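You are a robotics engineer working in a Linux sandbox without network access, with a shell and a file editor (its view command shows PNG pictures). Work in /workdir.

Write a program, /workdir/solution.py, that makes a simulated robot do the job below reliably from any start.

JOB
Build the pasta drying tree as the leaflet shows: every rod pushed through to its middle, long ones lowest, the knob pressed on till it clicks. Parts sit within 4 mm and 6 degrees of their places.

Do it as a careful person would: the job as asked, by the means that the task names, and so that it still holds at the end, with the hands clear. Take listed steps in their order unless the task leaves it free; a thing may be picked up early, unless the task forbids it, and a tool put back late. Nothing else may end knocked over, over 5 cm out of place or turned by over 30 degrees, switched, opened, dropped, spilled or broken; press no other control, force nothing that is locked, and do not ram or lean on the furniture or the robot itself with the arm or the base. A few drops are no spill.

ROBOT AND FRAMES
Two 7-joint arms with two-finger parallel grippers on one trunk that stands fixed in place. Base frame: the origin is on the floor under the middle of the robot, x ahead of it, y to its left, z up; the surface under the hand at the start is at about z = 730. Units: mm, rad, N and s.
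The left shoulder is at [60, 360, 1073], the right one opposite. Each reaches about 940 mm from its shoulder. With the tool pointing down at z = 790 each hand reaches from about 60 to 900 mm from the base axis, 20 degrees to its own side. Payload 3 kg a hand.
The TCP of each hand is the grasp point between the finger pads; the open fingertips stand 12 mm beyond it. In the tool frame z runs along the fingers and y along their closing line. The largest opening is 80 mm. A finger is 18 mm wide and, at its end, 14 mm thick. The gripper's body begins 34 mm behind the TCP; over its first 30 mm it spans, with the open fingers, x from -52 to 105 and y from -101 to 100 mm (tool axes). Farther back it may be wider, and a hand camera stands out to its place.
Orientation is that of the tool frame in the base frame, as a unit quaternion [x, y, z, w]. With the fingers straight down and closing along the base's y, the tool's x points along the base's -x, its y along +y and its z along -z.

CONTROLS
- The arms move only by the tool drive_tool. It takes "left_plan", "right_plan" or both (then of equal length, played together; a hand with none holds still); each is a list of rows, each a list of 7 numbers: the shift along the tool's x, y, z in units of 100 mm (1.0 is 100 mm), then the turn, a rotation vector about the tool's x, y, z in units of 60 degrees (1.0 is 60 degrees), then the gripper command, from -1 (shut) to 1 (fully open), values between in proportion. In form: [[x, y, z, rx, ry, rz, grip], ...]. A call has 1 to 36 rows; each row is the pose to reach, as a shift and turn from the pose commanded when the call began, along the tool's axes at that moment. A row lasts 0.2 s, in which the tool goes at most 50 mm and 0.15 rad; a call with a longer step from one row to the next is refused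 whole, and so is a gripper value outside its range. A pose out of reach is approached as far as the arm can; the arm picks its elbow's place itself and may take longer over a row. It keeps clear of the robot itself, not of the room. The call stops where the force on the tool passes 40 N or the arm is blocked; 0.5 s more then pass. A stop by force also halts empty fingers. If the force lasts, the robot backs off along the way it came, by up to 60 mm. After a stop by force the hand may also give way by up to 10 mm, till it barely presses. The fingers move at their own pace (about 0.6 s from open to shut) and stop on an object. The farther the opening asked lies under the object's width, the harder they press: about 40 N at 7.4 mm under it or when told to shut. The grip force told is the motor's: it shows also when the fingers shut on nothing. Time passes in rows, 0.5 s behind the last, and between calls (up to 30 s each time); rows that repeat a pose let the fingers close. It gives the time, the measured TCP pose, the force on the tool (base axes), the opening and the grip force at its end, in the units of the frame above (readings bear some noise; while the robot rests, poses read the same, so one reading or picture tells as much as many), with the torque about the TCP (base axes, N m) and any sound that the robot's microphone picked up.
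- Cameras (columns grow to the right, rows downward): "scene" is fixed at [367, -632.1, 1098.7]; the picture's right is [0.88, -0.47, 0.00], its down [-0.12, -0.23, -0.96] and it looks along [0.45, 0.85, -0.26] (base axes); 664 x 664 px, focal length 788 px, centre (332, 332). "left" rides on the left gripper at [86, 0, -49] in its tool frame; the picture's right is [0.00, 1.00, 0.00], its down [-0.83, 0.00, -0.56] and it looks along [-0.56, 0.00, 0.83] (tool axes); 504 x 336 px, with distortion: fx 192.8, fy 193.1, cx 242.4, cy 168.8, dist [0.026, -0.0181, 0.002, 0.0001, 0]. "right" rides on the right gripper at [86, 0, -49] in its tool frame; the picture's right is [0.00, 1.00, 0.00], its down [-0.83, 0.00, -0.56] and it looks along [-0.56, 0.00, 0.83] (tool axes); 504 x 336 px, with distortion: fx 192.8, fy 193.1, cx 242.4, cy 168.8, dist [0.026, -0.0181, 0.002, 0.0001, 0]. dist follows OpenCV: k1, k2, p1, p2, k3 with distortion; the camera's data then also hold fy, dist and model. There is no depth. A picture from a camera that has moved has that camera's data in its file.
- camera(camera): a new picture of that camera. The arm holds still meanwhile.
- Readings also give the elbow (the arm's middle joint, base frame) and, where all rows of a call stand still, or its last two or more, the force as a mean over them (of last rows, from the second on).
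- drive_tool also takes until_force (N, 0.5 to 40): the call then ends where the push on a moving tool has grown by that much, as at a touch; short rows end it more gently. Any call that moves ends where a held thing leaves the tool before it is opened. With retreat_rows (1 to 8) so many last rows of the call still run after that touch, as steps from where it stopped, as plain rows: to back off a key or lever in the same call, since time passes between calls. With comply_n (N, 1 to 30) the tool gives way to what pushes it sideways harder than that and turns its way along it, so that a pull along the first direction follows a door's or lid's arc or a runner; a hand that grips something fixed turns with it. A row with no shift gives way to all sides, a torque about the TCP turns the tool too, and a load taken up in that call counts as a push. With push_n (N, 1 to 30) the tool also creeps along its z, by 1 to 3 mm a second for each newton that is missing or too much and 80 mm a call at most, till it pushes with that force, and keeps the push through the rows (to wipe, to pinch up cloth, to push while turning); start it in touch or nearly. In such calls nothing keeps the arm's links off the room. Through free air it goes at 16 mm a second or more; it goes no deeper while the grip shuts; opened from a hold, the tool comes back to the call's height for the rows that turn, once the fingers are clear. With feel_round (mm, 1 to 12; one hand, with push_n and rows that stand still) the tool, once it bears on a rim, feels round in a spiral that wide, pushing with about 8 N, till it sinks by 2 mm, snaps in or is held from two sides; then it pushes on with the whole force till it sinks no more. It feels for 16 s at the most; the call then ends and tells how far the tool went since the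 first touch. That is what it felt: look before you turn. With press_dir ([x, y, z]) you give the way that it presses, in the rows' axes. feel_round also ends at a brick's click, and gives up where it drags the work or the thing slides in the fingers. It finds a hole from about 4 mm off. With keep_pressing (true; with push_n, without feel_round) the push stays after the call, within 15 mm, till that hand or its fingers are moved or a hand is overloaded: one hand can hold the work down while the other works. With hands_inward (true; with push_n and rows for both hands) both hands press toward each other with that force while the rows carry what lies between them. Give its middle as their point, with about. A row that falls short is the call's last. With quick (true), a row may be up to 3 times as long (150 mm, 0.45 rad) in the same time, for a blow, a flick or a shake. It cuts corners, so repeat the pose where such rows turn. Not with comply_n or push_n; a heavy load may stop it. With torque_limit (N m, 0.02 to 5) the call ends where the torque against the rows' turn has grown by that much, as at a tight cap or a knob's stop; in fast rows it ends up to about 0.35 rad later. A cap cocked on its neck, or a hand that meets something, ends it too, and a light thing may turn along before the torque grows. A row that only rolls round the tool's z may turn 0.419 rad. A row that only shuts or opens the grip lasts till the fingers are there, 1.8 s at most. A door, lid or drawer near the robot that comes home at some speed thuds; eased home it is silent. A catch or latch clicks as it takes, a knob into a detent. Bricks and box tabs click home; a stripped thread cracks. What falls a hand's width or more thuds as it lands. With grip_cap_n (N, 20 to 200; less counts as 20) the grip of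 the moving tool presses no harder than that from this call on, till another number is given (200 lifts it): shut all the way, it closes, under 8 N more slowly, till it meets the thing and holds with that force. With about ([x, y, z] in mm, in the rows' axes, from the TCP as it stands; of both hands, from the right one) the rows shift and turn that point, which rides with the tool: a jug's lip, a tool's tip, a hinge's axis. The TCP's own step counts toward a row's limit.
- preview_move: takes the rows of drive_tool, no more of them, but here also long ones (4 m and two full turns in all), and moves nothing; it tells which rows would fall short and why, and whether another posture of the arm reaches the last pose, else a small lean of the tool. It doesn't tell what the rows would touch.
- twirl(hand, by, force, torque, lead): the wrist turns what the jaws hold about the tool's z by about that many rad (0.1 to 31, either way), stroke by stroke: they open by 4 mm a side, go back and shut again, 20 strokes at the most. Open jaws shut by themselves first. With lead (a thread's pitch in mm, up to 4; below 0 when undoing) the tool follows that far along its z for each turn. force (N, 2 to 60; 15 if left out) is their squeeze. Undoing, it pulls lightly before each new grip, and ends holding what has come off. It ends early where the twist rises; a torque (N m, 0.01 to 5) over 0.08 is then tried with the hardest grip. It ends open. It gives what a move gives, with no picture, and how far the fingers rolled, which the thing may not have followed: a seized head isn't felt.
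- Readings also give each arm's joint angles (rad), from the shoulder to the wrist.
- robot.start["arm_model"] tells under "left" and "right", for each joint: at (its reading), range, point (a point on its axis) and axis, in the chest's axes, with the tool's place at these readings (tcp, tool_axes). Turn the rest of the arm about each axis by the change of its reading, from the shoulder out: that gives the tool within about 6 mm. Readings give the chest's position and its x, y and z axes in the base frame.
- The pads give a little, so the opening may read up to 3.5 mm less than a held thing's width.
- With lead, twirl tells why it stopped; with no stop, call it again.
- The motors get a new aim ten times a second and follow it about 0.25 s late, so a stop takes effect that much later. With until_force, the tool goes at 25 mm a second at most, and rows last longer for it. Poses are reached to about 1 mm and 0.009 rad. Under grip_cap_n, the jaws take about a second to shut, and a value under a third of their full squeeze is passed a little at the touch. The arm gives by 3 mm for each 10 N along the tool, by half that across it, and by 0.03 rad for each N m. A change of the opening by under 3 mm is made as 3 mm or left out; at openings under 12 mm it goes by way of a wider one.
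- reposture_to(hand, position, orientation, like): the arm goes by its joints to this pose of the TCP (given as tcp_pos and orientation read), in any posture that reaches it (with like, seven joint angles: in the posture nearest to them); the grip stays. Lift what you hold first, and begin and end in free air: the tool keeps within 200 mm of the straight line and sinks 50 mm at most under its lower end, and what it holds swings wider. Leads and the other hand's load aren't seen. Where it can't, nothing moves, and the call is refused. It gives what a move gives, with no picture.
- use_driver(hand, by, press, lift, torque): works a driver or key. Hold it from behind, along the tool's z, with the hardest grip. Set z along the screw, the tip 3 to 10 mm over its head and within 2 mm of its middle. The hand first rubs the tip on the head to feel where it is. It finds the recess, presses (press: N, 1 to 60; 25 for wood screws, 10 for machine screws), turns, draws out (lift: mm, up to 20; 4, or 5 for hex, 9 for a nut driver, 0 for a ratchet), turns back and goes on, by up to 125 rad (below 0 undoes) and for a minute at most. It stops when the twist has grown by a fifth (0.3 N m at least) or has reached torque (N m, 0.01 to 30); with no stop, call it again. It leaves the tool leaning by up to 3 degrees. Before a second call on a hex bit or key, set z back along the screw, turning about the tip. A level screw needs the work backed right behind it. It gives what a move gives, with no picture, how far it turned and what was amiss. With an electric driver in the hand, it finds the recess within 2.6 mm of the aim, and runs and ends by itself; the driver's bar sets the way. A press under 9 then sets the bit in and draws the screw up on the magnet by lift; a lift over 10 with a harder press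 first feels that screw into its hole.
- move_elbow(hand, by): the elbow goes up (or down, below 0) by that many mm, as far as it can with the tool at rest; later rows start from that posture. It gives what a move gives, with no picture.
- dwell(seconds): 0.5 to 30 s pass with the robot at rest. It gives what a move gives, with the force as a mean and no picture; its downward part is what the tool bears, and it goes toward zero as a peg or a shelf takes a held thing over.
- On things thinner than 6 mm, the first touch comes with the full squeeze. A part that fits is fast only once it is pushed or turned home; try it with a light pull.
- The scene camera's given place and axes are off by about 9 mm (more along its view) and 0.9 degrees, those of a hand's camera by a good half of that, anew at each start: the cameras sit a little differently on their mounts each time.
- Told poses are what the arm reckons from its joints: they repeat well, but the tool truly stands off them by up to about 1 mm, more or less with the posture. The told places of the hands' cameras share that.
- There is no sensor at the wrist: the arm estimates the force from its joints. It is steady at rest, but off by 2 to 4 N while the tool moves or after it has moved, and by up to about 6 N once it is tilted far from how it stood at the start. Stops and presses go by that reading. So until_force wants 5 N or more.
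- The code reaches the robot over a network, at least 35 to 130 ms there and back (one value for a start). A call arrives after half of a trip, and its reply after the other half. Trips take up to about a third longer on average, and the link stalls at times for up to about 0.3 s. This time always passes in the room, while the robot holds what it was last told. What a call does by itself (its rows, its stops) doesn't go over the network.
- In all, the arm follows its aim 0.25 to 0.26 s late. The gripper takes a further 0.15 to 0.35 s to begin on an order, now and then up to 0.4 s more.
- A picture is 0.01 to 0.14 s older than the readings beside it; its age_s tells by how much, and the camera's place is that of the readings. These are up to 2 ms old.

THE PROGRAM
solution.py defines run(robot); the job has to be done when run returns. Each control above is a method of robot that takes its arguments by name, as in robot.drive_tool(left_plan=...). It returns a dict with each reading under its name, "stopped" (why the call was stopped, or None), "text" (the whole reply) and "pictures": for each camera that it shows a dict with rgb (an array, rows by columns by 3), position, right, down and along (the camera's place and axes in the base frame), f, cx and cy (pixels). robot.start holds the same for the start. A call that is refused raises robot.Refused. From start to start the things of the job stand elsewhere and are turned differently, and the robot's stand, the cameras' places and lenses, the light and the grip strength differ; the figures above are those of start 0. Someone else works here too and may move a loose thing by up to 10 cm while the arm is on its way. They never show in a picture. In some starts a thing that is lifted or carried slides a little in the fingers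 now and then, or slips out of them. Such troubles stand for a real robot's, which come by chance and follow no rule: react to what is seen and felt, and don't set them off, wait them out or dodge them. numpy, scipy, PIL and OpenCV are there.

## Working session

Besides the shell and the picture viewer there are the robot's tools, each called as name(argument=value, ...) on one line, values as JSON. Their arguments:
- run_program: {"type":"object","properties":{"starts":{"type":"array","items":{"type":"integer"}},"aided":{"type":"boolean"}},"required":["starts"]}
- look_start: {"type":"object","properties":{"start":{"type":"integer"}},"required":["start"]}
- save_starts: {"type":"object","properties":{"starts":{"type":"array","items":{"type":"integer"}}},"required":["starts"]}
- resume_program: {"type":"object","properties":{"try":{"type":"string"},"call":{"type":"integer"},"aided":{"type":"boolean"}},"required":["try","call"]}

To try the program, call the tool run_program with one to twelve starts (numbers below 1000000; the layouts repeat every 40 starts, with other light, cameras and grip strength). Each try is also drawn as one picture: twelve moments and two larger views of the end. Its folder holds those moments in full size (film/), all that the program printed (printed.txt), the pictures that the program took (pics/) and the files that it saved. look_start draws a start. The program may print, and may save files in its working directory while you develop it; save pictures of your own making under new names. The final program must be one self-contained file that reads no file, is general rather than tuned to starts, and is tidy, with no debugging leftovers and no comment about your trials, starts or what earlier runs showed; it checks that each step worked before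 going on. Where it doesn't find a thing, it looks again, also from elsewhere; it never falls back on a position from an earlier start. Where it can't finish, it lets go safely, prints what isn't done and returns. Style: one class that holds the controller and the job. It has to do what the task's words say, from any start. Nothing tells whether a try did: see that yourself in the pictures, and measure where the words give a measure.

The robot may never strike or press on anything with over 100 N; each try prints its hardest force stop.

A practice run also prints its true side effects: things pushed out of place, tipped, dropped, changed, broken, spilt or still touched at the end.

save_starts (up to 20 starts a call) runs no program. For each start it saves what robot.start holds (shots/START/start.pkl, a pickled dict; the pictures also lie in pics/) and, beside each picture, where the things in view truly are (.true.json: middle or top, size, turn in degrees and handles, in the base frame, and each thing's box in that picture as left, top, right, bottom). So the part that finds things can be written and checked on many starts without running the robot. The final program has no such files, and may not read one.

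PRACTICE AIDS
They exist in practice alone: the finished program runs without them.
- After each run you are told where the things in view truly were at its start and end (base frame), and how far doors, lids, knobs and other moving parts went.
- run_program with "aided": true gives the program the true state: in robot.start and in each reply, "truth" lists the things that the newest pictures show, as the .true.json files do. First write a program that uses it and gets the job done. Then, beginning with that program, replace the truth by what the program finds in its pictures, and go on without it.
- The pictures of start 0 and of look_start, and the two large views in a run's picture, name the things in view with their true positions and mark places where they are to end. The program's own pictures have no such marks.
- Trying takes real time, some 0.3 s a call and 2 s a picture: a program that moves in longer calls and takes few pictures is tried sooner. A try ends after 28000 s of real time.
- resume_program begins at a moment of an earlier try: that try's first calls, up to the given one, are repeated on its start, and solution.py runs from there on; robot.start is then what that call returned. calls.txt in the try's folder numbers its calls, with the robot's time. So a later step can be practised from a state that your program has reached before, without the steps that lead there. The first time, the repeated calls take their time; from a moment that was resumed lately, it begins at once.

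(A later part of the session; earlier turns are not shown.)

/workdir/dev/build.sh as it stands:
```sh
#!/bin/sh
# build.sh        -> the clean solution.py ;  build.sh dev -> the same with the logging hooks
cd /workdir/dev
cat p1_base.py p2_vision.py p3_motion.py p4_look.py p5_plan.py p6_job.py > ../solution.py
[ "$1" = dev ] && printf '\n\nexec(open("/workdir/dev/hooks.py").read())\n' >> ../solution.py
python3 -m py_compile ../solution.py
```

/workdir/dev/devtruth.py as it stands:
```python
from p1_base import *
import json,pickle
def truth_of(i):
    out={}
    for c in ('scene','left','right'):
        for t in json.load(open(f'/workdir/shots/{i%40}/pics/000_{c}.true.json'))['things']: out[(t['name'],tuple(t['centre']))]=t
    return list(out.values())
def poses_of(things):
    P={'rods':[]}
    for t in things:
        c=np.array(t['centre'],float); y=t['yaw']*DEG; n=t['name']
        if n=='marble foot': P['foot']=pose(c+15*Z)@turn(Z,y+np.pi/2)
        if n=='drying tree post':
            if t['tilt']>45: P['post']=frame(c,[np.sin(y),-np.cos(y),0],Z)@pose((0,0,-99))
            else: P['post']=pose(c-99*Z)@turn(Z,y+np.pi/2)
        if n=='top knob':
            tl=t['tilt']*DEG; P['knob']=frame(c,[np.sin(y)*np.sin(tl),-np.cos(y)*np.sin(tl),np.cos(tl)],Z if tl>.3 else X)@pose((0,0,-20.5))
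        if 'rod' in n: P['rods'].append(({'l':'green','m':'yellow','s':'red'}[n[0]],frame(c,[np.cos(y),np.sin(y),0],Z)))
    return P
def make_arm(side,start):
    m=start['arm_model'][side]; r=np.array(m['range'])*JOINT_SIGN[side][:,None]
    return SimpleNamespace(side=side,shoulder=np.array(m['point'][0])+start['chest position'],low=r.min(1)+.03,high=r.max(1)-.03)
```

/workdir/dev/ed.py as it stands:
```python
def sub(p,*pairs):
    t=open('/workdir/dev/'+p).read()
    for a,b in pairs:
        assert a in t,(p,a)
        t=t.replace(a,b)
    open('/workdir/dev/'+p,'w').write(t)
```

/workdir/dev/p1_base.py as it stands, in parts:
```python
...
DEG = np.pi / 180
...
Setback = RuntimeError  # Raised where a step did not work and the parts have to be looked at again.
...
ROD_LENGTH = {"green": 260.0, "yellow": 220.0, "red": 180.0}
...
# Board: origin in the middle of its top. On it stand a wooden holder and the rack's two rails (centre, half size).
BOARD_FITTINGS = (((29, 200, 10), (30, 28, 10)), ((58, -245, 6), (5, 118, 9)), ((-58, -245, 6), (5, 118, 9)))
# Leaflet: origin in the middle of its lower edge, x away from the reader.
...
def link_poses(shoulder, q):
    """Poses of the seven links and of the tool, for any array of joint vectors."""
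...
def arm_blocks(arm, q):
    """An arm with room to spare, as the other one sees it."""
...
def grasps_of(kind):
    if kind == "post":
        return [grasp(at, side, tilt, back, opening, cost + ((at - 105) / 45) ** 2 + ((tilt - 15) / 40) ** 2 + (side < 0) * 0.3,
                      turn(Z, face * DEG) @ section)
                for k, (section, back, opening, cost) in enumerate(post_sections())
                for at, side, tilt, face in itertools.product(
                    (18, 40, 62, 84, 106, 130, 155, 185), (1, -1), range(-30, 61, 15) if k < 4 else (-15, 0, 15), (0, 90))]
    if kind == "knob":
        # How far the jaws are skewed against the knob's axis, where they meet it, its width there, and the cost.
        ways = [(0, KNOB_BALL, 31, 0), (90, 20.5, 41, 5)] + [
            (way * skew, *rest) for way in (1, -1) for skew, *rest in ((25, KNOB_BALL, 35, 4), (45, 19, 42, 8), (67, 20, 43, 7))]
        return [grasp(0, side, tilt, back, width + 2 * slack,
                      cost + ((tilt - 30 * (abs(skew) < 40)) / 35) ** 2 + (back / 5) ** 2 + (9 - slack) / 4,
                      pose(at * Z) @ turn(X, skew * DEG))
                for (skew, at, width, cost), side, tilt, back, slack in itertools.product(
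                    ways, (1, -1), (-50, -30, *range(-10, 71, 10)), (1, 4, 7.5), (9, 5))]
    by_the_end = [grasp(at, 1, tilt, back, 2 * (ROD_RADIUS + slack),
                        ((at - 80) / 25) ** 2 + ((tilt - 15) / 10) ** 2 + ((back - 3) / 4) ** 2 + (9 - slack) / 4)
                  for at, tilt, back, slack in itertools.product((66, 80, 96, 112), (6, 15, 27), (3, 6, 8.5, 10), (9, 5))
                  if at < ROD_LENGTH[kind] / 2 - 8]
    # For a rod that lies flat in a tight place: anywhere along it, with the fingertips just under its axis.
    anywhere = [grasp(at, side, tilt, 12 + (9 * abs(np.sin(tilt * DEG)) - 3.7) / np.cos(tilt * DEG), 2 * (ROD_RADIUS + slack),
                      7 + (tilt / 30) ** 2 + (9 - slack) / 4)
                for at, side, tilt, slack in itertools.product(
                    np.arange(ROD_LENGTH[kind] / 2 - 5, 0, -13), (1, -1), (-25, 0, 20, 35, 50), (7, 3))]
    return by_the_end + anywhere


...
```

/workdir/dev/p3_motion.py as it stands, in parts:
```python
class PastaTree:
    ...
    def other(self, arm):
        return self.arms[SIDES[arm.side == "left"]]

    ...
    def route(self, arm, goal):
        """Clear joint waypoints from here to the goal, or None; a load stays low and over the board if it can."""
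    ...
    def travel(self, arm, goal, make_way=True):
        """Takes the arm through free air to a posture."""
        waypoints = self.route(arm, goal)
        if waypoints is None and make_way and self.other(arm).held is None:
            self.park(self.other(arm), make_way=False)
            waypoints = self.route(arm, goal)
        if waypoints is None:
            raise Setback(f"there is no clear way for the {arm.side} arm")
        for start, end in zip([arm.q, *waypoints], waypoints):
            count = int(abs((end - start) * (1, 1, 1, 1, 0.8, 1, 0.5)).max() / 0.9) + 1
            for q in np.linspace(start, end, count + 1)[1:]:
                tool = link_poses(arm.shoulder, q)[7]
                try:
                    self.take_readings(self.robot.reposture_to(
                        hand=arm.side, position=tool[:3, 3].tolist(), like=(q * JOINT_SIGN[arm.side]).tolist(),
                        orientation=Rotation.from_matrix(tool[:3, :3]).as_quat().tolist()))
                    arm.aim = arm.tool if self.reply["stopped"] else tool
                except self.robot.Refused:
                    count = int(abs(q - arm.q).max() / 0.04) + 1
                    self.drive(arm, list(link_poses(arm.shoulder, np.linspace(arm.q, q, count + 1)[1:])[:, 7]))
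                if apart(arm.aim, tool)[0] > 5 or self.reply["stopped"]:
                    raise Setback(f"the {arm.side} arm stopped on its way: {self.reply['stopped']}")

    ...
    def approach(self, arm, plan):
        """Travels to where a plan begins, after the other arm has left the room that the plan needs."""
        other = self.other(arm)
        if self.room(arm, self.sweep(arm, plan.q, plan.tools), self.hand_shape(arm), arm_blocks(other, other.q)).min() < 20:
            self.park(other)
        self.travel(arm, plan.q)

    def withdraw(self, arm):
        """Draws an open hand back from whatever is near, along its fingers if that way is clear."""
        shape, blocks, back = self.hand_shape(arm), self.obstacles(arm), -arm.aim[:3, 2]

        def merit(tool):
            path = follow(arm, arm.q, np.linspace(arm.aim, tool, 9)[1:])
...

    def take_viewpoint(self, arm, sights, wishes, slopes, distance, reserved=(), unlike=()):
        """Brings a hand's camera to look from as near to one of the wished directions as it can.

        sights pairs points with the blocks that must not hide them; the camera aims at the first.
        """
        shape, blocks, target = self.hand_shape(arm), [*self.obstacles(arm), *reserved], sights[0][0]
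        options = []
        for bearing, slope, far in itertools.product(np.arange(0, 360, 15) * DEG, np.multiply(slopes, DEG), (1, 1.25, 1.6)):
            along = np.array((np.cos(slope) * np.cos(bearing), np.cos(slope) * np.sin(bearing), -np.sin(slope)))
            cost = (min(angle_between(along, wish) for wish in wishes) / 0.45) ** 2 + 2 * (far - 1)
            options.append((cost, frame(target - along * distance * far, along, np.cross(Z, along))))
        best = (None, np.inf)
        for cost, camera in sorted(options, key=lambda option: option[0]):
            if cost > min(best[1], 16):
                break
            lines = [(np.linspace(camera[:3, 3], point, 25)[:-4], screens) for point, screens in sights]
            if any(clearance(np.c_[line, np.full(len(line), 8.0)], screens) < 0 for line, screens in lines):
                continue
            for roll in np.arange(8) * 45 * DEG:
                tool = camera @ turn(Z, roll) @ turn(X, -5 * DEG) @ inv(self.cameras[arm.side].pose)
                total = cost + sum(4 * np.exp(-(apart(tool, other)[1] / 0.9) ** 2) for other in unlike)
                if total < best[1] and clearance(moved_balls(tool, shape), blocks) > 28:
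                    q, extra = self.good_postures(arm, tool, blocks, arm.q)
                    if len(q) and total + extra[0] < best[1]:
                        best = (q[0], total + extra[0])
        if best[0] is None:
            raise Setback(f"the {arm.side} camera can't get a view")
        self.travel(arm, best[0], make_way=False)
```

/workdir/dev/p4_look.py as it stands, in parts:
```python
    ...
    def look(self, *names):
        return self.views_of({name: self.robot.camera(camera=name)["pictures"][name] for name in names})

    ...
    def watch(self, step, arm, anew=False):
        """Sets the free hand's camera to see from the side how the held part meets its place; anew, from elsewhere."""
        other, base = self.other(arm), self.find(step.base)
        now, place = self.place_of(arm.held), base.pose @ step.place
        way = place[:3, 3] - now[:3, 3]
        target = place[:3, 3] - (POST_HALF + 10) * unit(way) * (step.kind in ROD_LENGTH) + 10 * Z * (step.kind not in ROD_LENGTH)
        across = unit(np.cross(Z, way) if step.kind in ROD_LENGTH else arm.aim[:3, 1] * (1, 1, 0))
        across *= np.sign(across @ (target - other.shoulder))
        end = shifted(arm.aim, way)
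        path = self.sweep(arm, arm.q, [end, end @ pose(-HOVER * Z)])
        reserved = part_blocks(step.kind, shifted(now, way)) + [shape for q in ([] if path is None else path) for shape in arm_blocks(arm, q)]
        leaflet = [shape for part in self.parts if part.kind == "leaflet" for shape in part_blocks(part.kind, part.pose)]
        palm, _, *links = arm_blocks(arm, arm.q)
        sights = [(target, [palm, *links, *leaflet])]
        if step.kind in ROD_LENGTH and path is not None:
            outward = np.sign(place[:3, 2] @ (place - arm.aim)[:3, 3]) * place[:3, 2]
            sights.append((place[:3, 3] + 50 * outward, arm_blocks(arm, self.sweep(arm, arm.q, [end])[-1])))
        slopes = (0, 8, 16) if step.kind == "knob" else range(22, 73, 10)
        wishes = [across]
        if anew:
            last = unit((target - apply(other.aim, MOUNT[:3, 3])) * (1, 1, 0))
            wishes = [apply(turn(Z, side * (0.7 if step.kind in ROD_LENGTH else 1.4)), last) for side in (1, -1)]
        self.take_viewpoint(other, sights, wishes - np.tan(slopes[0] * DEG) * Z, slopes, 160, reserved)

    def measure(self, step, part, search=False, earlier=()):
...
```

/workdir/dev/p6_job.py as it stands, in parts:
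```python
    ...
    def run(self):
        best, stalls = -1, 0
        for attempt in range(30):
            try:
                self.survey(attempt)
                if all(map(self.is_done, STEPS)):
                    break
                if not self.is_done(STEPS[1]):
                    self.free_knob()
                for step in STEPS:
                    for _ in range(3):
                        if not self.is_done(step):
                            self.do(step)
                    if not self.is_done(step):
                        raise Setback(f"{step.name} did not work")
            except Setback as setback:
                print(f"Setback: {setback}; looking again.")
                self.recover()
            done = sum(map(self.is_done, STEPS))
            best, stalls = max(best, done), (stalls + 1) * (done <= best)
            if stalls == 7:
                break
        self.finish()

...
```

View /workdir/dev/v/m.png

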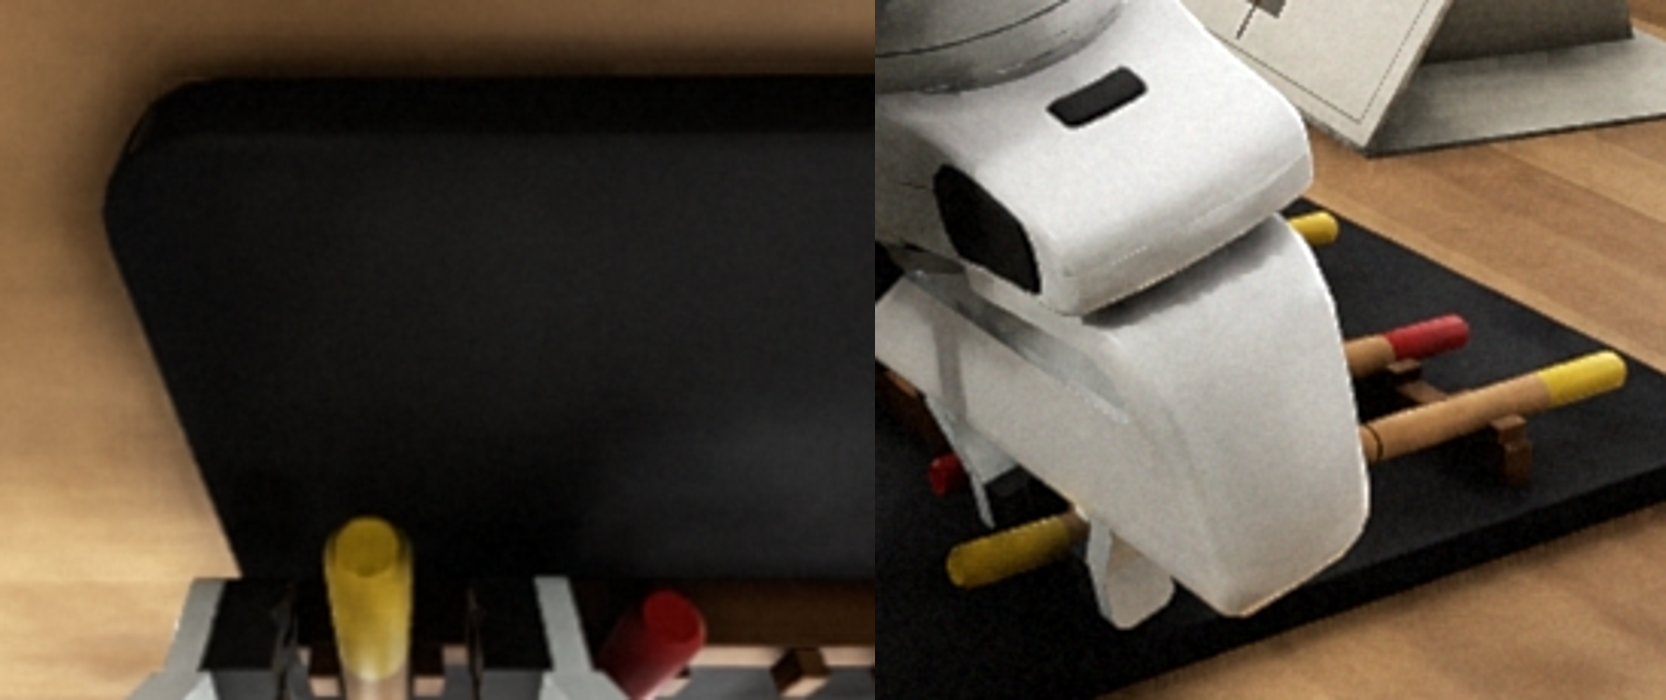

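```bash
cd /workdir/dev; PYTHONPATH=. python3 - <<'E'
from ed import sub
sub('p1_base.py',
("((58, -245, 6), (5, 118, 9)), ((-58, -245, 6), (5, 118, 9)))","((58, -245, 6), (6, 118, 9)), ((-58, -245, 6), (6, 118, 9)))"),
("itertools.product((66, 80, 96, 112), (6, 15, 27)","itertools.product((66, 82, 90, 100, 112), (6, 15, 27)"),
("if at < ROD_LENGTH[kind] / 2 - 8]","if at < ROD_LENGTH[kind] / 2 - 7]"))
E
python3 t8.py "(18,0,13,28)" 1,3,5,6 | cut -c1-330; grep -B12 -A3 "no clear way" ../runs/036_start221/log.txt | cut -c1-220;  grep -A12 "did not come up" ../runs/036_start228/log.txt | cut -c1-420
```

```text
18 1: r at83 tilt15 cam+1 lean0 back3 q4 2.09 >az48 dn69 c1.1/0.0 0s | 3: r at83 tilt15 cam+1 lean0 back3 q4 2.14 >az92 dn75 c1.1/0.0 0s | 5: r at84 tilt15 cam+1 lean0 back6 q4 2.02 >az48 dn69 c0.7/0.0 0s | 6: r at84 tilt15 cam+1 lean0 back6 q4 2.13 >az46 dn69 c0.7/0.0 0s
0 1: r at83 tilt15 cam+1 lean0 back3 q4 1.51 >az31 dn57 c1.2/0.1 0s | 3: r at83 tilt15 cam+1 lean0 back3 q4 1.90 >az31 dn57 c1.0/0.0 0s | 5: r at84 tilt15 cam+1 lean0 back6 q4 1.86 >az31 dn57 c0.8/0.0 0s | 6: r at84 tilt15 cam+1 lean0 back6 q4 1.63 >az65 dn57 c0.8/0.0 0s
13 1: r at83 tilt15 cam+1 lean0 back3 q4 1.83 >az30 dn57 c1.2/0.1 0s | 3: r at83 tilt15 cam+1 lean0 back3 q4 1.94 >az30 dn57 c1.2/0.0 0s | 5: r at84 tilt15 cam+1 lean0 back6 q4 1.67 >az30 dn57 c0.7/0.0 0s | 6: r at84 tilt15 cam+1 lean0 back6 q4 1.90 >az64 dn57 c0.7/0.0 0s
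28 1: r at83 tilt15 cam+1 lean-0 back3 q4 1.84 >az25 dn57 c1.1/0.0 0s | 3: r at83 tilt15 cam+1 lean-0 back3 q4 1.93 >az25 dn57 c1.1/0.0 0s | 5: r at84 tilt15 cam+1 lean-0 back6 q4 1.70 >az25 dn57 c0.7/0.0 0s | 6: r at84 tilt15 cam+1 lean-0 back6 q4 1.89 >az59 dn57 c0.8/0.1 0s
 366.9  meas#69 out=133.3 tip [0.1 0.1] ang=0.23 s 0.55/80 0.37/63 0.70/62 0.42/152 0.56/69 0.56/140 base [739.9  78.5 962.4] F [-1.3  1.  -3.5]
 370.6  meas#70 out=112.0 tip [-0.2 -0.7] ang=0.25 s 0.56/97 0.36/63 0.70/61 0.40/147 0.53/68 0.56/135 base [739.7  78.4 962.4] F [-1.1  0.9 -1.6]
 373.3  meas#71 out=98.0 tip [ 0.  -0.3] ang=0.17 s 0.53/87 0.39/57 0.66/51 0.41/139 0.53/69 0.57/132 base [739.7  78.3 962.5] F [-0.5  1.3 -0.1]
 377.3  meas#72 out=47.9 tip [ 0.1 -0.7] ang=0.26 s 0.48/65 0.33/50 0.66/39 0.43/139 0.61/67 0.58/130 base [739.8  78.1 962.5] F [-1.3  0.8 -0.8]
 381.4  meas#73 out=0.5 tip [ 0.2 -0.7] ang=0.23 s 0.49/72 0.32/41 0.64/42 0.38/116 0.49/64 0.59/127 base [739.9  78.3 962.5] F [-0.9  1.2  0.1]
 386.1  meas#74 out=0.4 tip [-0.8  0.5] ang=0.05 s 0.48/99 0.39/55 0.70/85 0.40/140 0.37/51 0.56/126 base [739.9  78.5 962.5] F 
 386.1 DO the knob onto the post
 386.1 plan knob left at26 tilt-0 cam+1 lean-0 op49 c3.4 1s at [634.3 219.3 761. ]
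 400.0  refit#75 knob  s=0.39 n=89 moved [0.8 4.5 5.4] [0.7 0.1 0. ]
 404.4  refit#76 knob  s=0.43 n=90 moved [ 0.2  0.4 -0.3] [1.2 0.1 0. ]
 410.0  took w 29.2 err [6.9 1.  0.3]
 411.8  route 0s [[624, 201, 815], [607, 225, 898], [675, 119, 1082], [713, 92, 1052], [740, 79, 1022]]
 422.1 SETBACK there is no clear way for the right arm ['do', 'enter', 'watch', 'take_viewpoint', 'travel']
 431.3 LAY DOWN
 431.3  route 0s [[740, 78, 1022], [735, 92, 1030], [659, 171, 977], [654, 241, 838], [670, 401, 824]]
 442.6  drive left False stopped in row 7 (left hand): the force on the tool changed by as much as was asked; the c [] F [ 0.1 -2.4  0.1] left 3.0 w 29.2 []
 197.8 SETBACK the green part did not come up ['do', 'fetch', 'lift']
 243.1  refit#43 green  s=0.19 n=396 moved [-8.6  0.4  0.2] [ 3.2 -0.5 -0. ]
 243.1  refit#43 knob  s=0.33 n=125 moved [ 1.7 -4.   1.5] [-0.9 -0.7  0. ]
 243.1 SURVEY 12s [('foot', 813, 86, 772), ('leaflet', 1033, 150, 730), ('post', 813, 86, 872), ('green', 813, 86, 852), ('green', 792, -189, 759), ('yellow', 800, -149, 759), ('yellow', 794, -270, 760), ('red', 803, -109, 759), ('red', 796, -229, 759), ('knob', 795, 425, 758)] [0.7, 0.5, inf, inf, inf, inf, inf, inf]
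 243.1 DO a green rod into bore 2
 243.1 plan green right at81 tilt15 cam+1 lean-0 op28 c1.6 0s at [ 711.8 -184.1  761.8]
 256.3  refit#44 green  s=0.50 n=185 moved [-0.1 -0.9 -0.4] [-0.2  0.  -0. ]
 259.1  refit#45 green  s=0.50 n=175 moved [ 0.3  0.3 -0.1] [0.  0.2 0. ]
 263.2  took w 9.1 err [-0.1  0.1  0.3]
 264.8  refit#46 green held s=0.44 n=115 moved [-0.5  0.4  0.3] [-0.   0.9 -0. ]
 264.8  route 0s [[793, -190, 813], [706, -1, 812], [636, 12, 812], [639, 94, 875]]
 267.4 SETBACK the right arm stopped on its way: stopped (right hand): the held thing left the tool; the commanded pose is now the measured one ['do', 'enter', 'approach', 'travel']
 317.4  refit#53 green  s=0.11 n=595 moved [ 2.7 -4.6 -3.1] [-1.9  0.8 -0. ]
```

```bash
cd /workdir/dev; PYTHONPATH=. python3 - <<'E'
from ed import sub
sub('p3_motion.py',
('''    def take_viewpoint(self, arm, sights, wishes, slopes, distance, reserved=(), unlike=()):
        """Brings a hand's camera to look from as near to one of the wished directions as it can.

        sights pairs points with the blocks that must not hide them; the camera aims at the first.
        """
''','''    def viewpoint(self, arm, sights, wishes, slopes, distance, reserved, unlike):
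        """The posture in which a hand's camera looks from as near to one of the wished directions as it can.

        sights pairs points with the blocks that must not hide them; the camera aims at the first.
        The hand keeps out of the reserved blocks and prefers to stand unlike the given tool poses.
        """
'''),
('''        if best[0] is None:
            raise Setback(f"the {arm.side} camera can't get a view")
        self.travel(arm, best[0], make_way=False)
''','''        return best[0]

    def take_viewpoint(self, arm, sights, wishes, slopes, distance, reserved=(), unlike=()):
        """Takes the best viewpoint to which there is a clear way. Tells whether there was one."""
        for _ in range(4):
            q = self.viewpoint(arm, sights, wishes, slopes, distance, reserved, unlike)
            if q is None:
                break
            if (waypoints := self.route(arm, q)) is not None:
                self.pass_through(arm, waypoints)
                return True
            unlike = [*unlike, link_poses(arm.shoulder, q)[7]]
        return False
'''),
('''            raise Setback(f"there is no clear way for the {arm.side} arm")
        for start, end''','''            raise Setback(f"there is no clear way for the {arm.side} arm")
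        self.pass_through(arm, waypoints)

    def pass_through(self, arm, waypoints):
        for start, end'''))
sub('p4_look.py',
('''                    other = self.other(arm)
                    try:
                        self.take_viewpoint(arm, [(target, arm_blocks(other, other.q))], [(wish[0], wish[1] * side, -1)], range(35, 86, 10), 340, unlike=been)
                    except Setback:
                        if self.reply["stopped"]:
                            raise
                        continue
                    been.append(arm.aim)
                    views += self.look(arm.side)
''','''                    sights = [(target, arm_blocks(self.other(arm), self.other(arm).q))]
                    if self.take_viewpoint(arm, sights, [(wish[0], wish[1] * side, -1)], range(35, 86, 10), 340, unlike=been):
                        been.append(arm.aim)
                        views += self.look(arm.side)
'''),
('''        self.take_viewpoint(other, sights, wishes - np.tan(slopes[0] * DEG) * Z, slopes, 160, reserved)
''','''        wishes = wishes - np.tan(slopes[0] * DEG) * Z
        if not any(self.take_viewpoint(other, sights[:count], wishes, slopes, distance, reserved)
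                   for count, distance in ((2, 160), (1, 160), (1, 290))) and not anew:
            raise Setback(f"the {other.side} camera can't get a view")
'''))
sub('p6_job.py',('''            except Setback as setback:
                print(f"Setback''','''            except (Setback, self.robot.Refused) as setback:
                print(f"Setback'''))
E
grep -B8 -A2 "can't get a view" ../runs/029_start155/log.txt | cut -c1-200; ./build.sh dev
```

```text
 191.8 DO a green rod into bore 1
 191.8 plan green right at81 tilt15 cam+1 lean-0 op28 c1.6 0s at [670.9 -50.4 762.4]
 191.8 plan green left at81 tilt15 cam+1 lean-0 op28 c1.3 0s at [672.   70.2 762. ]
 204.9  refit#29 green  s=0.47 n=293 moved [0.3 1.4 0.3] [-0.1  0.1 -0. ]
 207.6  refit#30 green  s=0.48 n=272 moved [ 0.1  0.  -0. ] [0. 0. 0.]
 211.6  took w 9.0 err [-0.5  1.3  0.3]
 213.1  refit#31 green held s=0.45 n=215 moved [ 0.6  0.  -2. ] [-0.2  0.1 -0. ]
 213.1  route 1s [[755, 71, 816], [695, -53, 861], [687, -14, 890], [753, 51, 854]]
 224.8 SETBACK the right camera can't get a view ['do', 'enter', 'watch', 'take_viewpoint']
 233.4 LAY DOWN
 233.4  route 1s [[753, 50, 854], [675, 6, 877], [724, -36, 871], [755, 71, 815]]
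--
 288.2 DO a green rod into bore 1
 288.2 plan green right at81 tilt15 cam+1 lean-0 op28 c1.6 0s at [670.6 -50.7 762.3]
 288.2 plan green left at81 tilt15 cam+1 lean-0 op28 c1.5 1s at [672.7  70.  762.1]
 307.1  refit#39 green  s=0.51 n=272 moved [0.2 1.6 0.2] [-0.1  0.1 -0. ]
 309.7  refit#40 green  s=0.51 n=269 moved [ 0.1  0.2 -0.3] [0. 0. 0.]
 313.6  took w 9.0 err [0.4 2.1 0.2]
 315.2  refit#41 green held s=0.49 n=231 moved [-0.2  0.1 -0.9] [-0.1  0.3 -0. ]
 315.2  route 1s [[754, 71, 815], [630, -59, 873], [752, 51, 852]]
 326.5 SETBACK the right camera can't get a view ['do', 'enter', 'watch', 'take_viewpoint']
 334.8 LAY DOWN
 334.8  route 1s [[752, 51, 851], [666, -72, 871], [754, 71, 815]]
```

run_program(starts=[229,230,233,234,236,237,238,239,243,253], aided=true)

```text
start 229: the program ran to its end; ended at 481 s after 457 calls; force stops 0; side effects: none; picture: runs/039_start229/film.png
truly, at the start (base frame, mm): marble foot middle [776.0, 14.0, 757.0], turned -92.0 degrees; drying tree post middle [815.0, 357.0, 758.0], turned -31.0 degrees; long drying rod middle [766.0, -261.0, 759.0], turned -2.0 degrees; long drying rod middle [770.0, -141.0, 759.0], turned -2.0 degrees; medium drying rod middle [763.0, -341.0, 759.0], turned -2.0 degrees; medium drying rod middle [768.0, -221.0, 759.0], turned -2.0 degrees; short drying rod middle [769.0, -181.0, 759.0], turned -2.0 degrees; short drying rod middle [765.0, -301.0, 759.0], turned -2.0 degrees; top knob middle [665.0, 116.0, 757.0], turned 34.0 degrees; black work board middle [776.0, 4.0, 746.0], turned -92.0 degrees
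truly, at the end (base frame, mm): marble foot middle [776.0, 14.0, 757.0], turned -92.0 degrees; drying tree post middle [776.0, 14.0, 871.0], turned 88.0 degrees; long drying rod middle [776.0, 14.0, 873.0], turned -2.0 degrees; long drying rod middle [776.0, 14.0, 851.0], turned 88.0 degrees; medium drying rod middle [775.0, 14.0, 895.0], turned 88.0 degrees; medium drying rod middle [776.0, 14.0, 917.0], turned -2.0 degrees; short drying rod middle [776.0, 14.0, 961.0], turned -2.0 degrees; short drying rod middle [775.0, 15.0, 939.0], turned 88.0 degrees; top knob middle [776.0, 14.0, 1003.0], turned 139.0 degrees
The drying tree is built.

start 230: the program ran to its end; ended at 477 s after 432 calls; force stops 0; side effects: none; picture: runs/039_start230/film.png
truly, at the start (base frame, mm): marble foot middle [749.0, 91.0, 757.0], turned -91.0 degrees; drying tree post middle [854.0, 107.0, 758.0], turned -163.0 degrees; long drying rod middle [747.0, -184.0, 759.0], turned -1.0 degrees; long drying rod middle [748.0, -64.0, 759.0], turned -1.0 degrees; medium drying rod middle [746.0, -264.0, 759.0], turned -1.0 degrees; medium drying rod middle [747.0, -144.0, 759.0], turned -1.0 degrees; short drying rod middle [748.0, -104.0, 759.0], turned -1.0 degrees; short drying rod middle [746.0, -224.0, 759.0], turned -1.0 degrees; top knob middle [677.0, 293.0, 757.0], turned 61.0 degrees; black work board middle [749.0, 81.0, 746.0], turned -91.0 degrees
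truly, at the end (base frame, mm): marble foot middle [749.0, 91.0, 757.0], turned -91.0 degrees; drying tree post middle [749.0, 91.0, 871.0], turned 90.0 degrees; long drying rod middle [750.0, 90.0, 873.0], turned 0.0 degrees; long drying rod middle [749.0, 91.0, 851.0], turned 89.0 degrees; medium drying rod middle [749.0, 91.0, 895.0], turned 90.0 degrees; medium drying rod middle [750.0, 90.0, 917.0], turned 0.0 degrees; short drying rod middle [749.0, 90.0, 961.0], turned 0.0 degrees; short drying rod middle [749.0, 91.0, 939.0], turned 89.0 degrees; top knob middle [749.0, 91.0, 1003.0], turned 105.0 degrees
The drying tree is built.

start 233: the program ran to its end; ended at 498 s after 440 calls; force stops 0; side effects: none; picture: runs/039_start233/film.png
truly, at the start (base frame, mm): marble foot middle [729.0, 104.0, 757.0], turned -86.0 degrees; drying tree post middle [834.0, 223.0, 758.0], turned -158.0 degrees; long drying rod middle [749.0, -170.0, 759.0], turned 4.0 degrees; long drying rod middle [740.0, -50.0, 759.0], turned 4.0 degrees; medium drying rod middle [755.0, -250.0, 759.0], turned 4.0 degrees; medium drying rod middle [746.0, -130.0, 759.0], turned 4.0 degrees; short drying rod middle [743.0, -90.0, 759.0], turned 4.0 degrees; short drying rod middle [752.0, -210.0, 759.0], turned 4.0 degrees; top knob middle [630.0, 267.0, 757.0], turned 6.0 degrees; black work board middle [730.0, 94.0, 746.0], turned -86.0 degrees
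truly, at the end (base frame, mm): marble foot middle [729.0, 104.0, 757.0], turned -86.0 degrees; drying tree post middle [729.0, 105.0, 871.0], turned 94.0 degrees; long drying rod middle [729.0, 104.0, 873.0], turned 4.0 degrees; long drying rod middle [729.0, 104.0, 851.0], turned 94.0 degrees; medium drying rod middle [729.0, 104.0, 895.0], turned 94.0 degrees; medium drying rod middle [730.0, 104.0, 917.0], turned 4.0 degrees; short drying rod middle [729.0, 105.0, 939.0], turned 94.0 degrees; short drying rod middle [729.0, 104.0, 961.0], turned 4.0 degrees; top knob middle [729.0, 105.0, 1003.0], turned -147.0 degrees
The drying tree is built.

start 234: the program ran to its end; ended at 619 s after 507 calls; force stops 0; side effects: none; picture: runs/039_start234/film.png
truly, at the start (base frame, mm): marble foot middle [721.0, 185.0, 757.0], turned -93.0 degrees; drying tree post middle [782.0, 507.0, 758.0], turned -81.0 degrees; long drying rod middle [704.0, -89.0, 759.0], turned -3.0 degrees; long drying rod middle [711.0, 30.0, 759.0], turned -3.0 degrees; medium drying rod middle [699.0, -169.0, 759.0], turned -3.0 degrees; medium drying rod middle [706.0, -50.0, 759.0], turned -3.0 degrees; short drying rod middle [709.0, -10.0, 759.0], turned -3.0 degrees; short drying rod middle [702.0, -129.0, 759.0], turned -3.0 degrees; top knob middle [630.0, 485.0, 757.0], turned -26.0 degrees; black work board middle [720.0, 175.0, 746.0], turned -93.0 degrees
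truly, at the end (base frame, mm): marble foot middle [721.0, 185.0, 757.0], turned -93.0 degrees; drying tree post middle [721.0, 185.0, 871.0], turned 87.0 degrees; long drying rod middle [721.0, 184.0, 851.0], turned 86.0 degrees; long drying rod middle [721.0, 185.0, 873.0], turned -3.0 degrees; medium drying rod middle [720.0, 185.0, 917.0], turned -3.0 degrees; medium drying rod middle [721.0, 185.0, 895.0], turned 87.0 degrees; short drying rod middle [721.0, 184.0, 961.0], turned -3.0 degrees; short drying rod middle [720.0, 185.0, 939.0], turned 87.0 degrees; top knob middle [721.0, 185.0, 1003.0], turned 70.0 degrees
Setback: the right arm stopped on its way: stopped (right hand): the held thing left the tool; the commanded pose is now the measured one; looking again.
Setback: the green part has been moved; looking again.
The drying tree is built.

start 236: the program ran to its end; ended at 466 s after 427 calls; force stops 0; side effects: none; picture: runs/039_start236/film.png
truly, at the start (base frame, mm): marble foot middle [727.0, 211.0, 757.0], turned -86.0 degrees; drying tree post middle [718.0, 567.0, 758.0], turned 83.0 degrees; long drying rod middle [748.0, -64.0, 759.0], turned 4.0 degrees; long drying rod middle [739.0, 56.0, 759.0], turned 4.0 degrees; medium drying rod middle [754.0, -143.0, 759.0], turned 4.0 degrees; medium drying rod middle [745.0, -24.0, 759.0], turned 4.0 degrees; short drying rod middle [742.0, 16.0, 759.0], turned 4.0 degrees; short drying rod middle [751.0, -103.0, 759.0], turned 4.0 degrees; top knob middle [618.0, 176.0, 757.0], turned -154.0 degrees; black work board middle [728.0, 201.0, 746.0], turned -86.0 degrees
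truly, at the end (base frame, mm): marble foot middle [727.0, 211.0, 757.0], turned -86.0 degrees; drying tree post middle [727.0, 211.0, 871.0], turned 95.0 degrees; long drying rod middle [727.0, 211.0, 873.0], turned 5.0 degrees; long drying rod middle [728.0, 211.0, 851.0], turned 94.0 degrees; medium drying rod middle [727.0, 211.0, 895.0], turned 95.0 degrees; medium drying rod middle [726.0, 211.0, 917.0], turned 4.0 degrees; short drying rod middle [727.0, 211.0, 961.0], turned 4.0 degrees; short drying rod middle [727.0, 211.0, 939.0], turned 95.0 degrees; top knob middle [727.0, 211.0, 1003.0], turned -89.0 degrees
The drying tree is built.

start 237: the program ran to its end; ended at 462 s after 427 calls; force stops 0; side effects: none; picture: runs/039_start237/film.png
truly, at the start (base frame, mm): marble foot middle [730.0, 165.0, 757.0], turned -90.0 degrees; drying tree post middle [855.0, 147.0, 758.0], turned -169.0 degrees; long drying rod middle [732.0, -110.0, 759.0], turned 0.0 degrees; long drying rod middle [731.0, 10.0, 759.0], turned 0.0 degrees; medium drying rod middle [733.0, -190.0, 759.0], turned 0.0 degrees; medium drying rod middle [732.0, -70.0, 759.0], turned 0.0 degrees; short drying rod middle [731.0, -30.0, 759.0], turned 0.0 degrees; short drying rod middle [732.0, -150.0, 759.0], turned 0.0 degrees; top knob middle [668.0, 489.0, 757.0], turned 94.0 degrees; black work board middle [730.0, 155.0, 746.0], turned -90.0 degrees
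truly, at the end (base frame, mm): marble foot middle [730.0, 165.0, 757.0], turned -90.0 degrees; drying tree post middle [730.0, 165.0, 871.0], turned 90.0 degrees; long drying rod middle [730.0, 166.0, 873.0], turned 0.0 degrees; long drying rod middle [730.0, 165.0, 851.0], turned 90.0 degrees; medium drying rod middle [730.0, 165.0, 895.0], turned 90.0 degrees; medium drying rod middle [730.0, 166.0, 917.0], turned 0.0 degrees; short drying rod middle [730.0, 166.0, 961.0], turned 0.0 degrees; short drying rod middle [730.0, 165.0, 939.0], turned 90.0 degrees; top knob middle [730.0, 165.0, 1003.0], turned 101.0 degrees
The drying tree is built.

start 238: the program ran to its end; ended at 464 s after 434 calls; force stops 0; side effects: none; picture: runs/039_start238/film.png
truly, at the start (base frame, mm): marble foot middle [725.0, 84.0, 757.0], turned -94.0 degrees; drying tree post middle [779.0, 342.0, 758.0], turned -117.0 degrees; long drying rod middle [706.0, -190.0, 759.0], turned -4.0 degrees; long drying rod middle [714.0, -71.0, 759.0], turned -4.0 degrees; medium drying rod middle [700.0, -270.0, 759.0], turned -4.0 degrees; medium drying rod middle [709.0, -150.0, 759.0], turned -4.0 degrees; short drying rod middle [711.0, -111.0, 759.0], turned -4.0 degrees; short drying rod middle [703.0, -230.0, 759.0], turned -4.0 degrees; top knob middle [616.0, 243.0, 757.0], turned -169.0 degrees; black work board middle [724.0, 74.0, 746.0], turned -94.0 degrees
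truly, at the end (base frame, mm): marble foot middle [725.0, 84.0, 757.0], turned -94.0 degrees; drying tree post middle [725.0, 84.0, 871.0], turned 86.0 degrees; long drying rod middle [725.0, 84.0, 873.0], turned -4.0 degrees; long drying rod middle [725.0, 84.0, 851.0], turned 86.0 degrees; medium drying rod middle [725.0, 84.0, 895.0], turned 86.0 degrees; medium drying rod middle [724.0, 84.0, 917.0], turned -4.0 degrees; short drying rod middle [725.0, 85.0, 961.0], turned -4.0 degrees; short drying rod middle [725.0, 83.0, 939.0], turned 86.0 degrees; top knob middle [725.0, 84.0, 1003.0], turned 99.0 degrees
The drying tree is built.

start 239: the program ran to its end; ended at 480 s after 433 calls; force stops 0; side effects: none; picture: runs/039_start239/film.png
truly, at the start (base frame, mm): marble foot middle [729.0, 75.0, 757.0], turned -93.0 degrees; drying tree post middle [819.0, 211.0, 758.0], turned 87.0 degrees; long drying rod middle [715.0, -200.0, 759.0], turned -3.0 degrees; long drying rod middle [721.0, -80.0, 759.0], turned -3.0 degrees; medium drying rod middle [710.0, -279.0, 759.0], turned -3.0 degrees; medium drying rod middle [717.0, -160.0, 759.0], turned -3.0 degrees; short drying rod middle [719.0, -120.0, 759.0], turned -3.0 degrees; short drying rod middle [712.0, -240.0, 759.0], turned -3.0 degrees; top knob middle [681.0, 429.0, 757.0], turned 12.0 degrees; black work board middle [729.0, 65.0, 746.0], turned -93.0 degrees
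truly, at the end (base frame, mm): marble foot middle [729.0, 75.0, 757.0], turned -93.0 degrees; drying tree post middle [729.0, 75.0, 871.0], turned 87.0 degrees; long drying rod middle [730.0, 75.0, 873.0], turned -3.0 degrees; long drying rod middle [729.0, 76.0, 851.0], turned 87.0 degrees; medium drying rod middle [729.0, 76.0, 895.0], turned 87.0 degrees; medium drying rod middle [729.0, 75.0, 917.0], turned -3.0 degrees; short drying rod middle [730.0, 74.0, 961.0], turned -3.0 degrees; short drying rod middle [730.0, 76.0, 939.0], turned 87.0 degrees; top knob middle [729.0, 75.0, 1003.0], turned 117.0 degrees
The drying tree is built.

start 243: the program ran to its end; ended at 494 s after 448 calls; force stops 0; side effects: none; picture: runs/039_start243/film.png
truly, at the start (base frame, mm): marble foot middle [729.0, 59.0, 757.0], turned -84.0 degrees; drying tree post middle [826.0, 179.0, 865.0], turned -99.0 degrees; long drying rod middle [760.0, -215.0, 759.0], turned 6.0 degrees; long drying rod middle [746.0, -95.0, 759.0], turned 6.0 degrees; medium drying rod middle [768.0, -294.0, 759.0], turned 6.0 degrees; medium drying rod middle [755.0, -175.0, 759.0], turned 6.0 degrees; short drying rod middle [751.0, -135.0, 759.0], turned 6.0 degrees; short drying rod middle [764.0, -254.0, 759.0], turned 6.0 degrees; top knob middle [621.0, 65.0, 757.0], turned -25.0 degrees; black work board middle [730.0, 49.0, 746.0], turned -84.0 degrees
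truly, at the end (base frame, mm): marble foot middle [729.0, 59.0, 757.0], turned -84.0 degrees; drying tree post middle [729.0, 59.0, 871.0], turned -84.0 degrees; long drying rod middle [729.0, 58.0, 873.0], turned 6.0 degrees; long drying rod middle [729.0, 59.0, 851.0], turned 96.0 degrees; medium drying rod middle [729.0, 58.0, 895.0], turned 96.0 degrees; medium drying rod middle [729.0, 58.0, 917.0], turned 6.0 degrees; short drying rod middle [728.0, 59.0, 939.0], turned 97.0 degrees; short drying rod middle [729.0, 58.0, 961.0], turned 6.0 degrees; top knob middle [729.0, 59.0, 1003.0], turned 88.0 degrees
The drying tree is built.

start 253: the program ran to its end; ended at 607 s after 499 calls; force stops 0; side effects: none; picture: runs/039_start253/film.png
truly, at the start (base frame, mm): marble foot middle [760.0, 182.0, 757.0], turned -88.0 degrees; drying tree post middle [853.0, 413.0, 758.0], turned 26.0 degrees; long drying rod middle [768.0, -93.0, 759.0], turned 2.0 degrees; long drying rod middle [765.0, 27.0, 759.0], turned 2.0 degrees; medium drying rod middle [771.0, -173.0, 759.0], turned 2.0 degrees; medium drying rod middle [767.0, -53.0, 759.0], turned 2.0 degrees; short drying rod middle [766.0, -13.0, 759.0], turned 2.0 degrees; short drying rod middle [770.0, -133.0, 759.0], turned 2.0 degrees; top knob middle [716.0, 345.0, 757.0], turned 119.0 degrees; black work board middle [760.0, 172.0, 746.0], turned -88.0 degrees
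truly, at the end (base frame, mm): marble foot middle [760.0, 182.0, 757.0], turned -88.0 degrees; drying tree post middle [760.0, 182.0, 871.0], turned 92.0 degrees; long drying rod middle [760.0, 182.0, 873.0], turned 2.0 degrees; long drying rod middle [760.0, 182.0, 851.0], turned 92.0 degrees; medium drying rod middle [760.0, 183.0, 895.0], turned 92.0 degrees; medium drying rod middle [760.0, 182.0, 917.0], turned 2.0 degrees; short drying rod middle [760.0, 182.0, 939.0], turned 92.0 degrees; short drying rod middle [759.0, 182.0, 961.0], turned 2.0 degrees; top knob middle [760.0, 182.0, 1003.0], turned 68.0 degrees
Setback: the post part can't be put in with this grasp; looking again.
The drying tree is built.
```

```bash
cd /workdir/runs; for d in 039_*; do echo $d snaps $(grep -c "heard: snap" $d/log.txt) $(grep -oE "heard: [a-z, ]*" $d/log.txt | sort | uniq -c | tr -s ' \n' ' ') $(grep -o "maxrss.*" $d/log.txt) minsupport $(grep -oE "refit#[0-9]+ [a-z]+ (held)? s=0.[0-9]+" $d/log.txt | sed 's/.*s=//' | sort | head -2 | tr '\n' ' '); done; grep -B7 -A14 "SETBACK" 039_start253/log.txt | cut -c1-200;  grep -B4 -A7 "SETBACK" 039_start234/log.txt | cut -c1-330
```

```text
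039_start229 snaps 1 1 heard: snap maxrss 247 minsupport 0.29 0.35
039_start230 snaps 1 1 heard: snap maxrss 245 minsupport 0.28 0.31
039_start233 snaps 1 1 heard: snap maxrss 245 minsupport 0.32 0.32
039_start234 snaps 1 1 heard: snap maxrss 244 minsupport 0.09 0.14
039_start236 snaps 1 1 heard: snap maxrss 247 minsupport 0.29 0.34
039_start237 snaps 1 1 heard: snap maxrss 247 minsupport 0.35 0.35
039_start238 snaps 1 1 heard: snap maxrss 246 minsupport 0.28 0.35
039_start239 snaps 1 1 heard: snap maxrss 255 minsupport 0.34 0.34
039_start243 snaps 1 1 heard: snap maxrss 1135 minsupport 0.31 0.31
039_start253 snaps 1 1 heard: snap maxrss 408 minsupport 0.29 0.30
  33.6 plan knob left at27 tilt10 cam+1 lean-0 op41 c5.0 2s at [713.7 349.6 761.2]
  33.6 DO the post into the foot
  33.6 plan post left at104 tilt-15 cam+1 lean-1 op42 c4.9 2s at [856.5 407.8 765. ]
  71.5  refit#8 post  s=0.47 n=393 moved [ 0.6  1.3 -1. ] [-0.1  0.1  0.1]
  75.5  refit#9 post  s=0.50 n=338 moved [ 0.3 -0.  -0.1] [0.  0.1 0.1]
  80.8  took w 32.0 err [-2.4  0.1  1.6]
  82.5  refit#10 post held s=0.52 n=262 moved [ 0.1 -0.1 -0.6] [-0.2 -0.3  0.8]
  82.5 SETBACK the post part can't be put in with this grasp ['do', 'enter']
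  90.4 LAY DOWN
  90.4  route 0s [[808, 503, 813], [639, 512, 825]]
  97.7  drive left False stopped in row 7 (left hand): the force on the tool changed by as much as was asked; the c [] F [ 1.7 -0.6  0. ] left 4.6 w 32.0 []
 141.6  refit#17 knob  s=0.33 n=213 moved [-0.2  4.6  0.1] [-0.1  0.  -0. ]
 141.6 SURVEY 13s [('foot', 761, 181, 772), ('leaflet', 983, 147, 730), ('post', 643, 411, 758), ('green', 766, 26, 760), ('green', 770, -94, 760), ('yellow', 768, -54, 760), ('yellow', 773, -174, 760
 141.6 plan knob left at26 tilt-0 cam+1 lean14 op49 c11.2 8s at [716.2 350.7 764.5]
 141.6 plan knob left at20 tilt-0 cam+1 lean-4 op59 c10.6 7s at [720.6 346.9 765.1]
 173.3  refit#18 knob  s=0.30 n=106 moved [0.5 0.3 1.1] [0.8 0.1 0. ]
 176.4  refit#19 knob  s=0.34 n=84 moved [0.2 0.3 0.2] [0.5 0.  0. ]
 181.4  took w 40.5 err [-0.4  1.6  0.2]
 183.0 LAY DOWN
 183.0  route 0s [[730, 330, 814], [786, 472, 824]]
 188.9  drive left False stopped in row 8 (left hand): the force on the tool changed by as much as was asked; the c [] F [-0.5 -0.5  1.3] left 4.1 w 40.5 []
 192.2  refit#20 knob  s=0.39 n=112 moved [  1.9 -12.3   2.2] [-2.7 -5.2  0.1]
 114.8  refit#17 green  s=0.46 n=303 moved [ 0.  -0.  -0.4] [0.  0.1 0. ]
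 119.2  took w 9.2 err [ 1.1 -0.4 -0.1]
 120.9  refit#18 green held s=0.18 n=219 moved [ 0.5  0.1 -0.7] [-0.  -0.2  0. ]
 127.7  route 0s [[704, -88, 813], [709, 12, 852]]
 130.2 SETBACK the right arm stopped on its way: stopped (right hand): the held thing left the tool; the commanded pose is now the measured one ['do', 'enter', 'approach', 'travel', 'pass_through']
 173.9  refit#25 green  s=0.50 n=660 moved [ 5.1 -1.   0.8] [1.9 4.4 0.1]
 173.9  refit#25 green  s=0.09 n=582 moved [ 0.4 -0.2  0.7] [-0.6  1.1 -0. ]
 173.9  refit#25 yellow  s=0.14 n=432 moved [-1.3 -1.1  3.6] [ 5.6 -1.8 -0.1]
 173.9  refit#25 red  s=0.22 n=449 moved [ 0.2 -2.7 -5.4] [4.1 0.6 0. ]
 173.9  refit#25 knob  s=0.34 n=147 moved [ 0.9 -2.9  0.3] [ 4.3 -1.5 -0.1]
 173.9 SURVEY 11s [('foot', 720, 186, 772), ('leaflet', 986, 258, 730), ('post', 720, 185, 871), ('green', 711, 32, 764), ('green', 739, -39, 764), ('yellow', 698, -169, 759), ('yellow', 701, -23, 765), ('red', 700, -129, 759), ('red', 702, 1, 759), ('knob', 632, 489, 757)] [0.3, inf, inf, inf, inf, inf, inf, inf]
 173.9 plan knob left at27 tilt10 cam+1 lean0 op49 c3.3 1s at [637.5 486.4 760.7]
--
 226.4  meas#36 out=0.5 tip [-0.7  0.4] ang=0.33 s 0.49/129 0.54/89 0.52/60 0.47/177 0.57/133 0.54/52 base [719.9 185.8 852.3] F 
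 226.4 DO a green rod into bore 2
 226.4 plan green left at92 tilt15 cam+1 lean-0 op28 c1.7 0s at [619.5  34.4 762.8]
 240.1  refit#37 green  s=0.22 n=331 moved [-0.4 -1.2 -6.2] [-2.3  0.1 -0. ]
 240.1 SETBACK the green part has been moved ['do', 'fetch', 'take']
 281.1  refit#44 green  s=0.28 n=629 moved [-5.8  9.5  7.4] [10.1  6.1  0.5]
 281.1  refit#44 knob  s=0.34 n=139 moved [ 0.  -0.   0.7] [-0.3 -0.7  0. ]
 281.1 SURVEY 11s [('foot', 720, 186, 772), ('leaflet', 986, 258, 730), ('post', 720, 186, 872), ('green', 720, 185, 852), ('green', 709, 44, 755), ('yellow', 698, -169, 759), ('yellow', 701, -23, 765), ('red', 700, -129, 759), ('red', 702, 1, 759), ('knob', 632, 489, 757)] [0.7, 0.7, inf, inf, inf, inf, inf, inf]
 281.1 DO a green rod into bore 2
 281.1 plan green left at91 tilt15 cam+1 lean0 op20 c1.5 0s at [619.5  29.5 764.2]
 297.6  refit#45 green  s=0.50 n=319 moved [-0. -0. -1.] [-0.1 -0.1  0. ]
 300.5  refit#46 green  s=0.50 n=304 moved [ 0.1 -0.1 -0.1] [0. 0. 0.]
```

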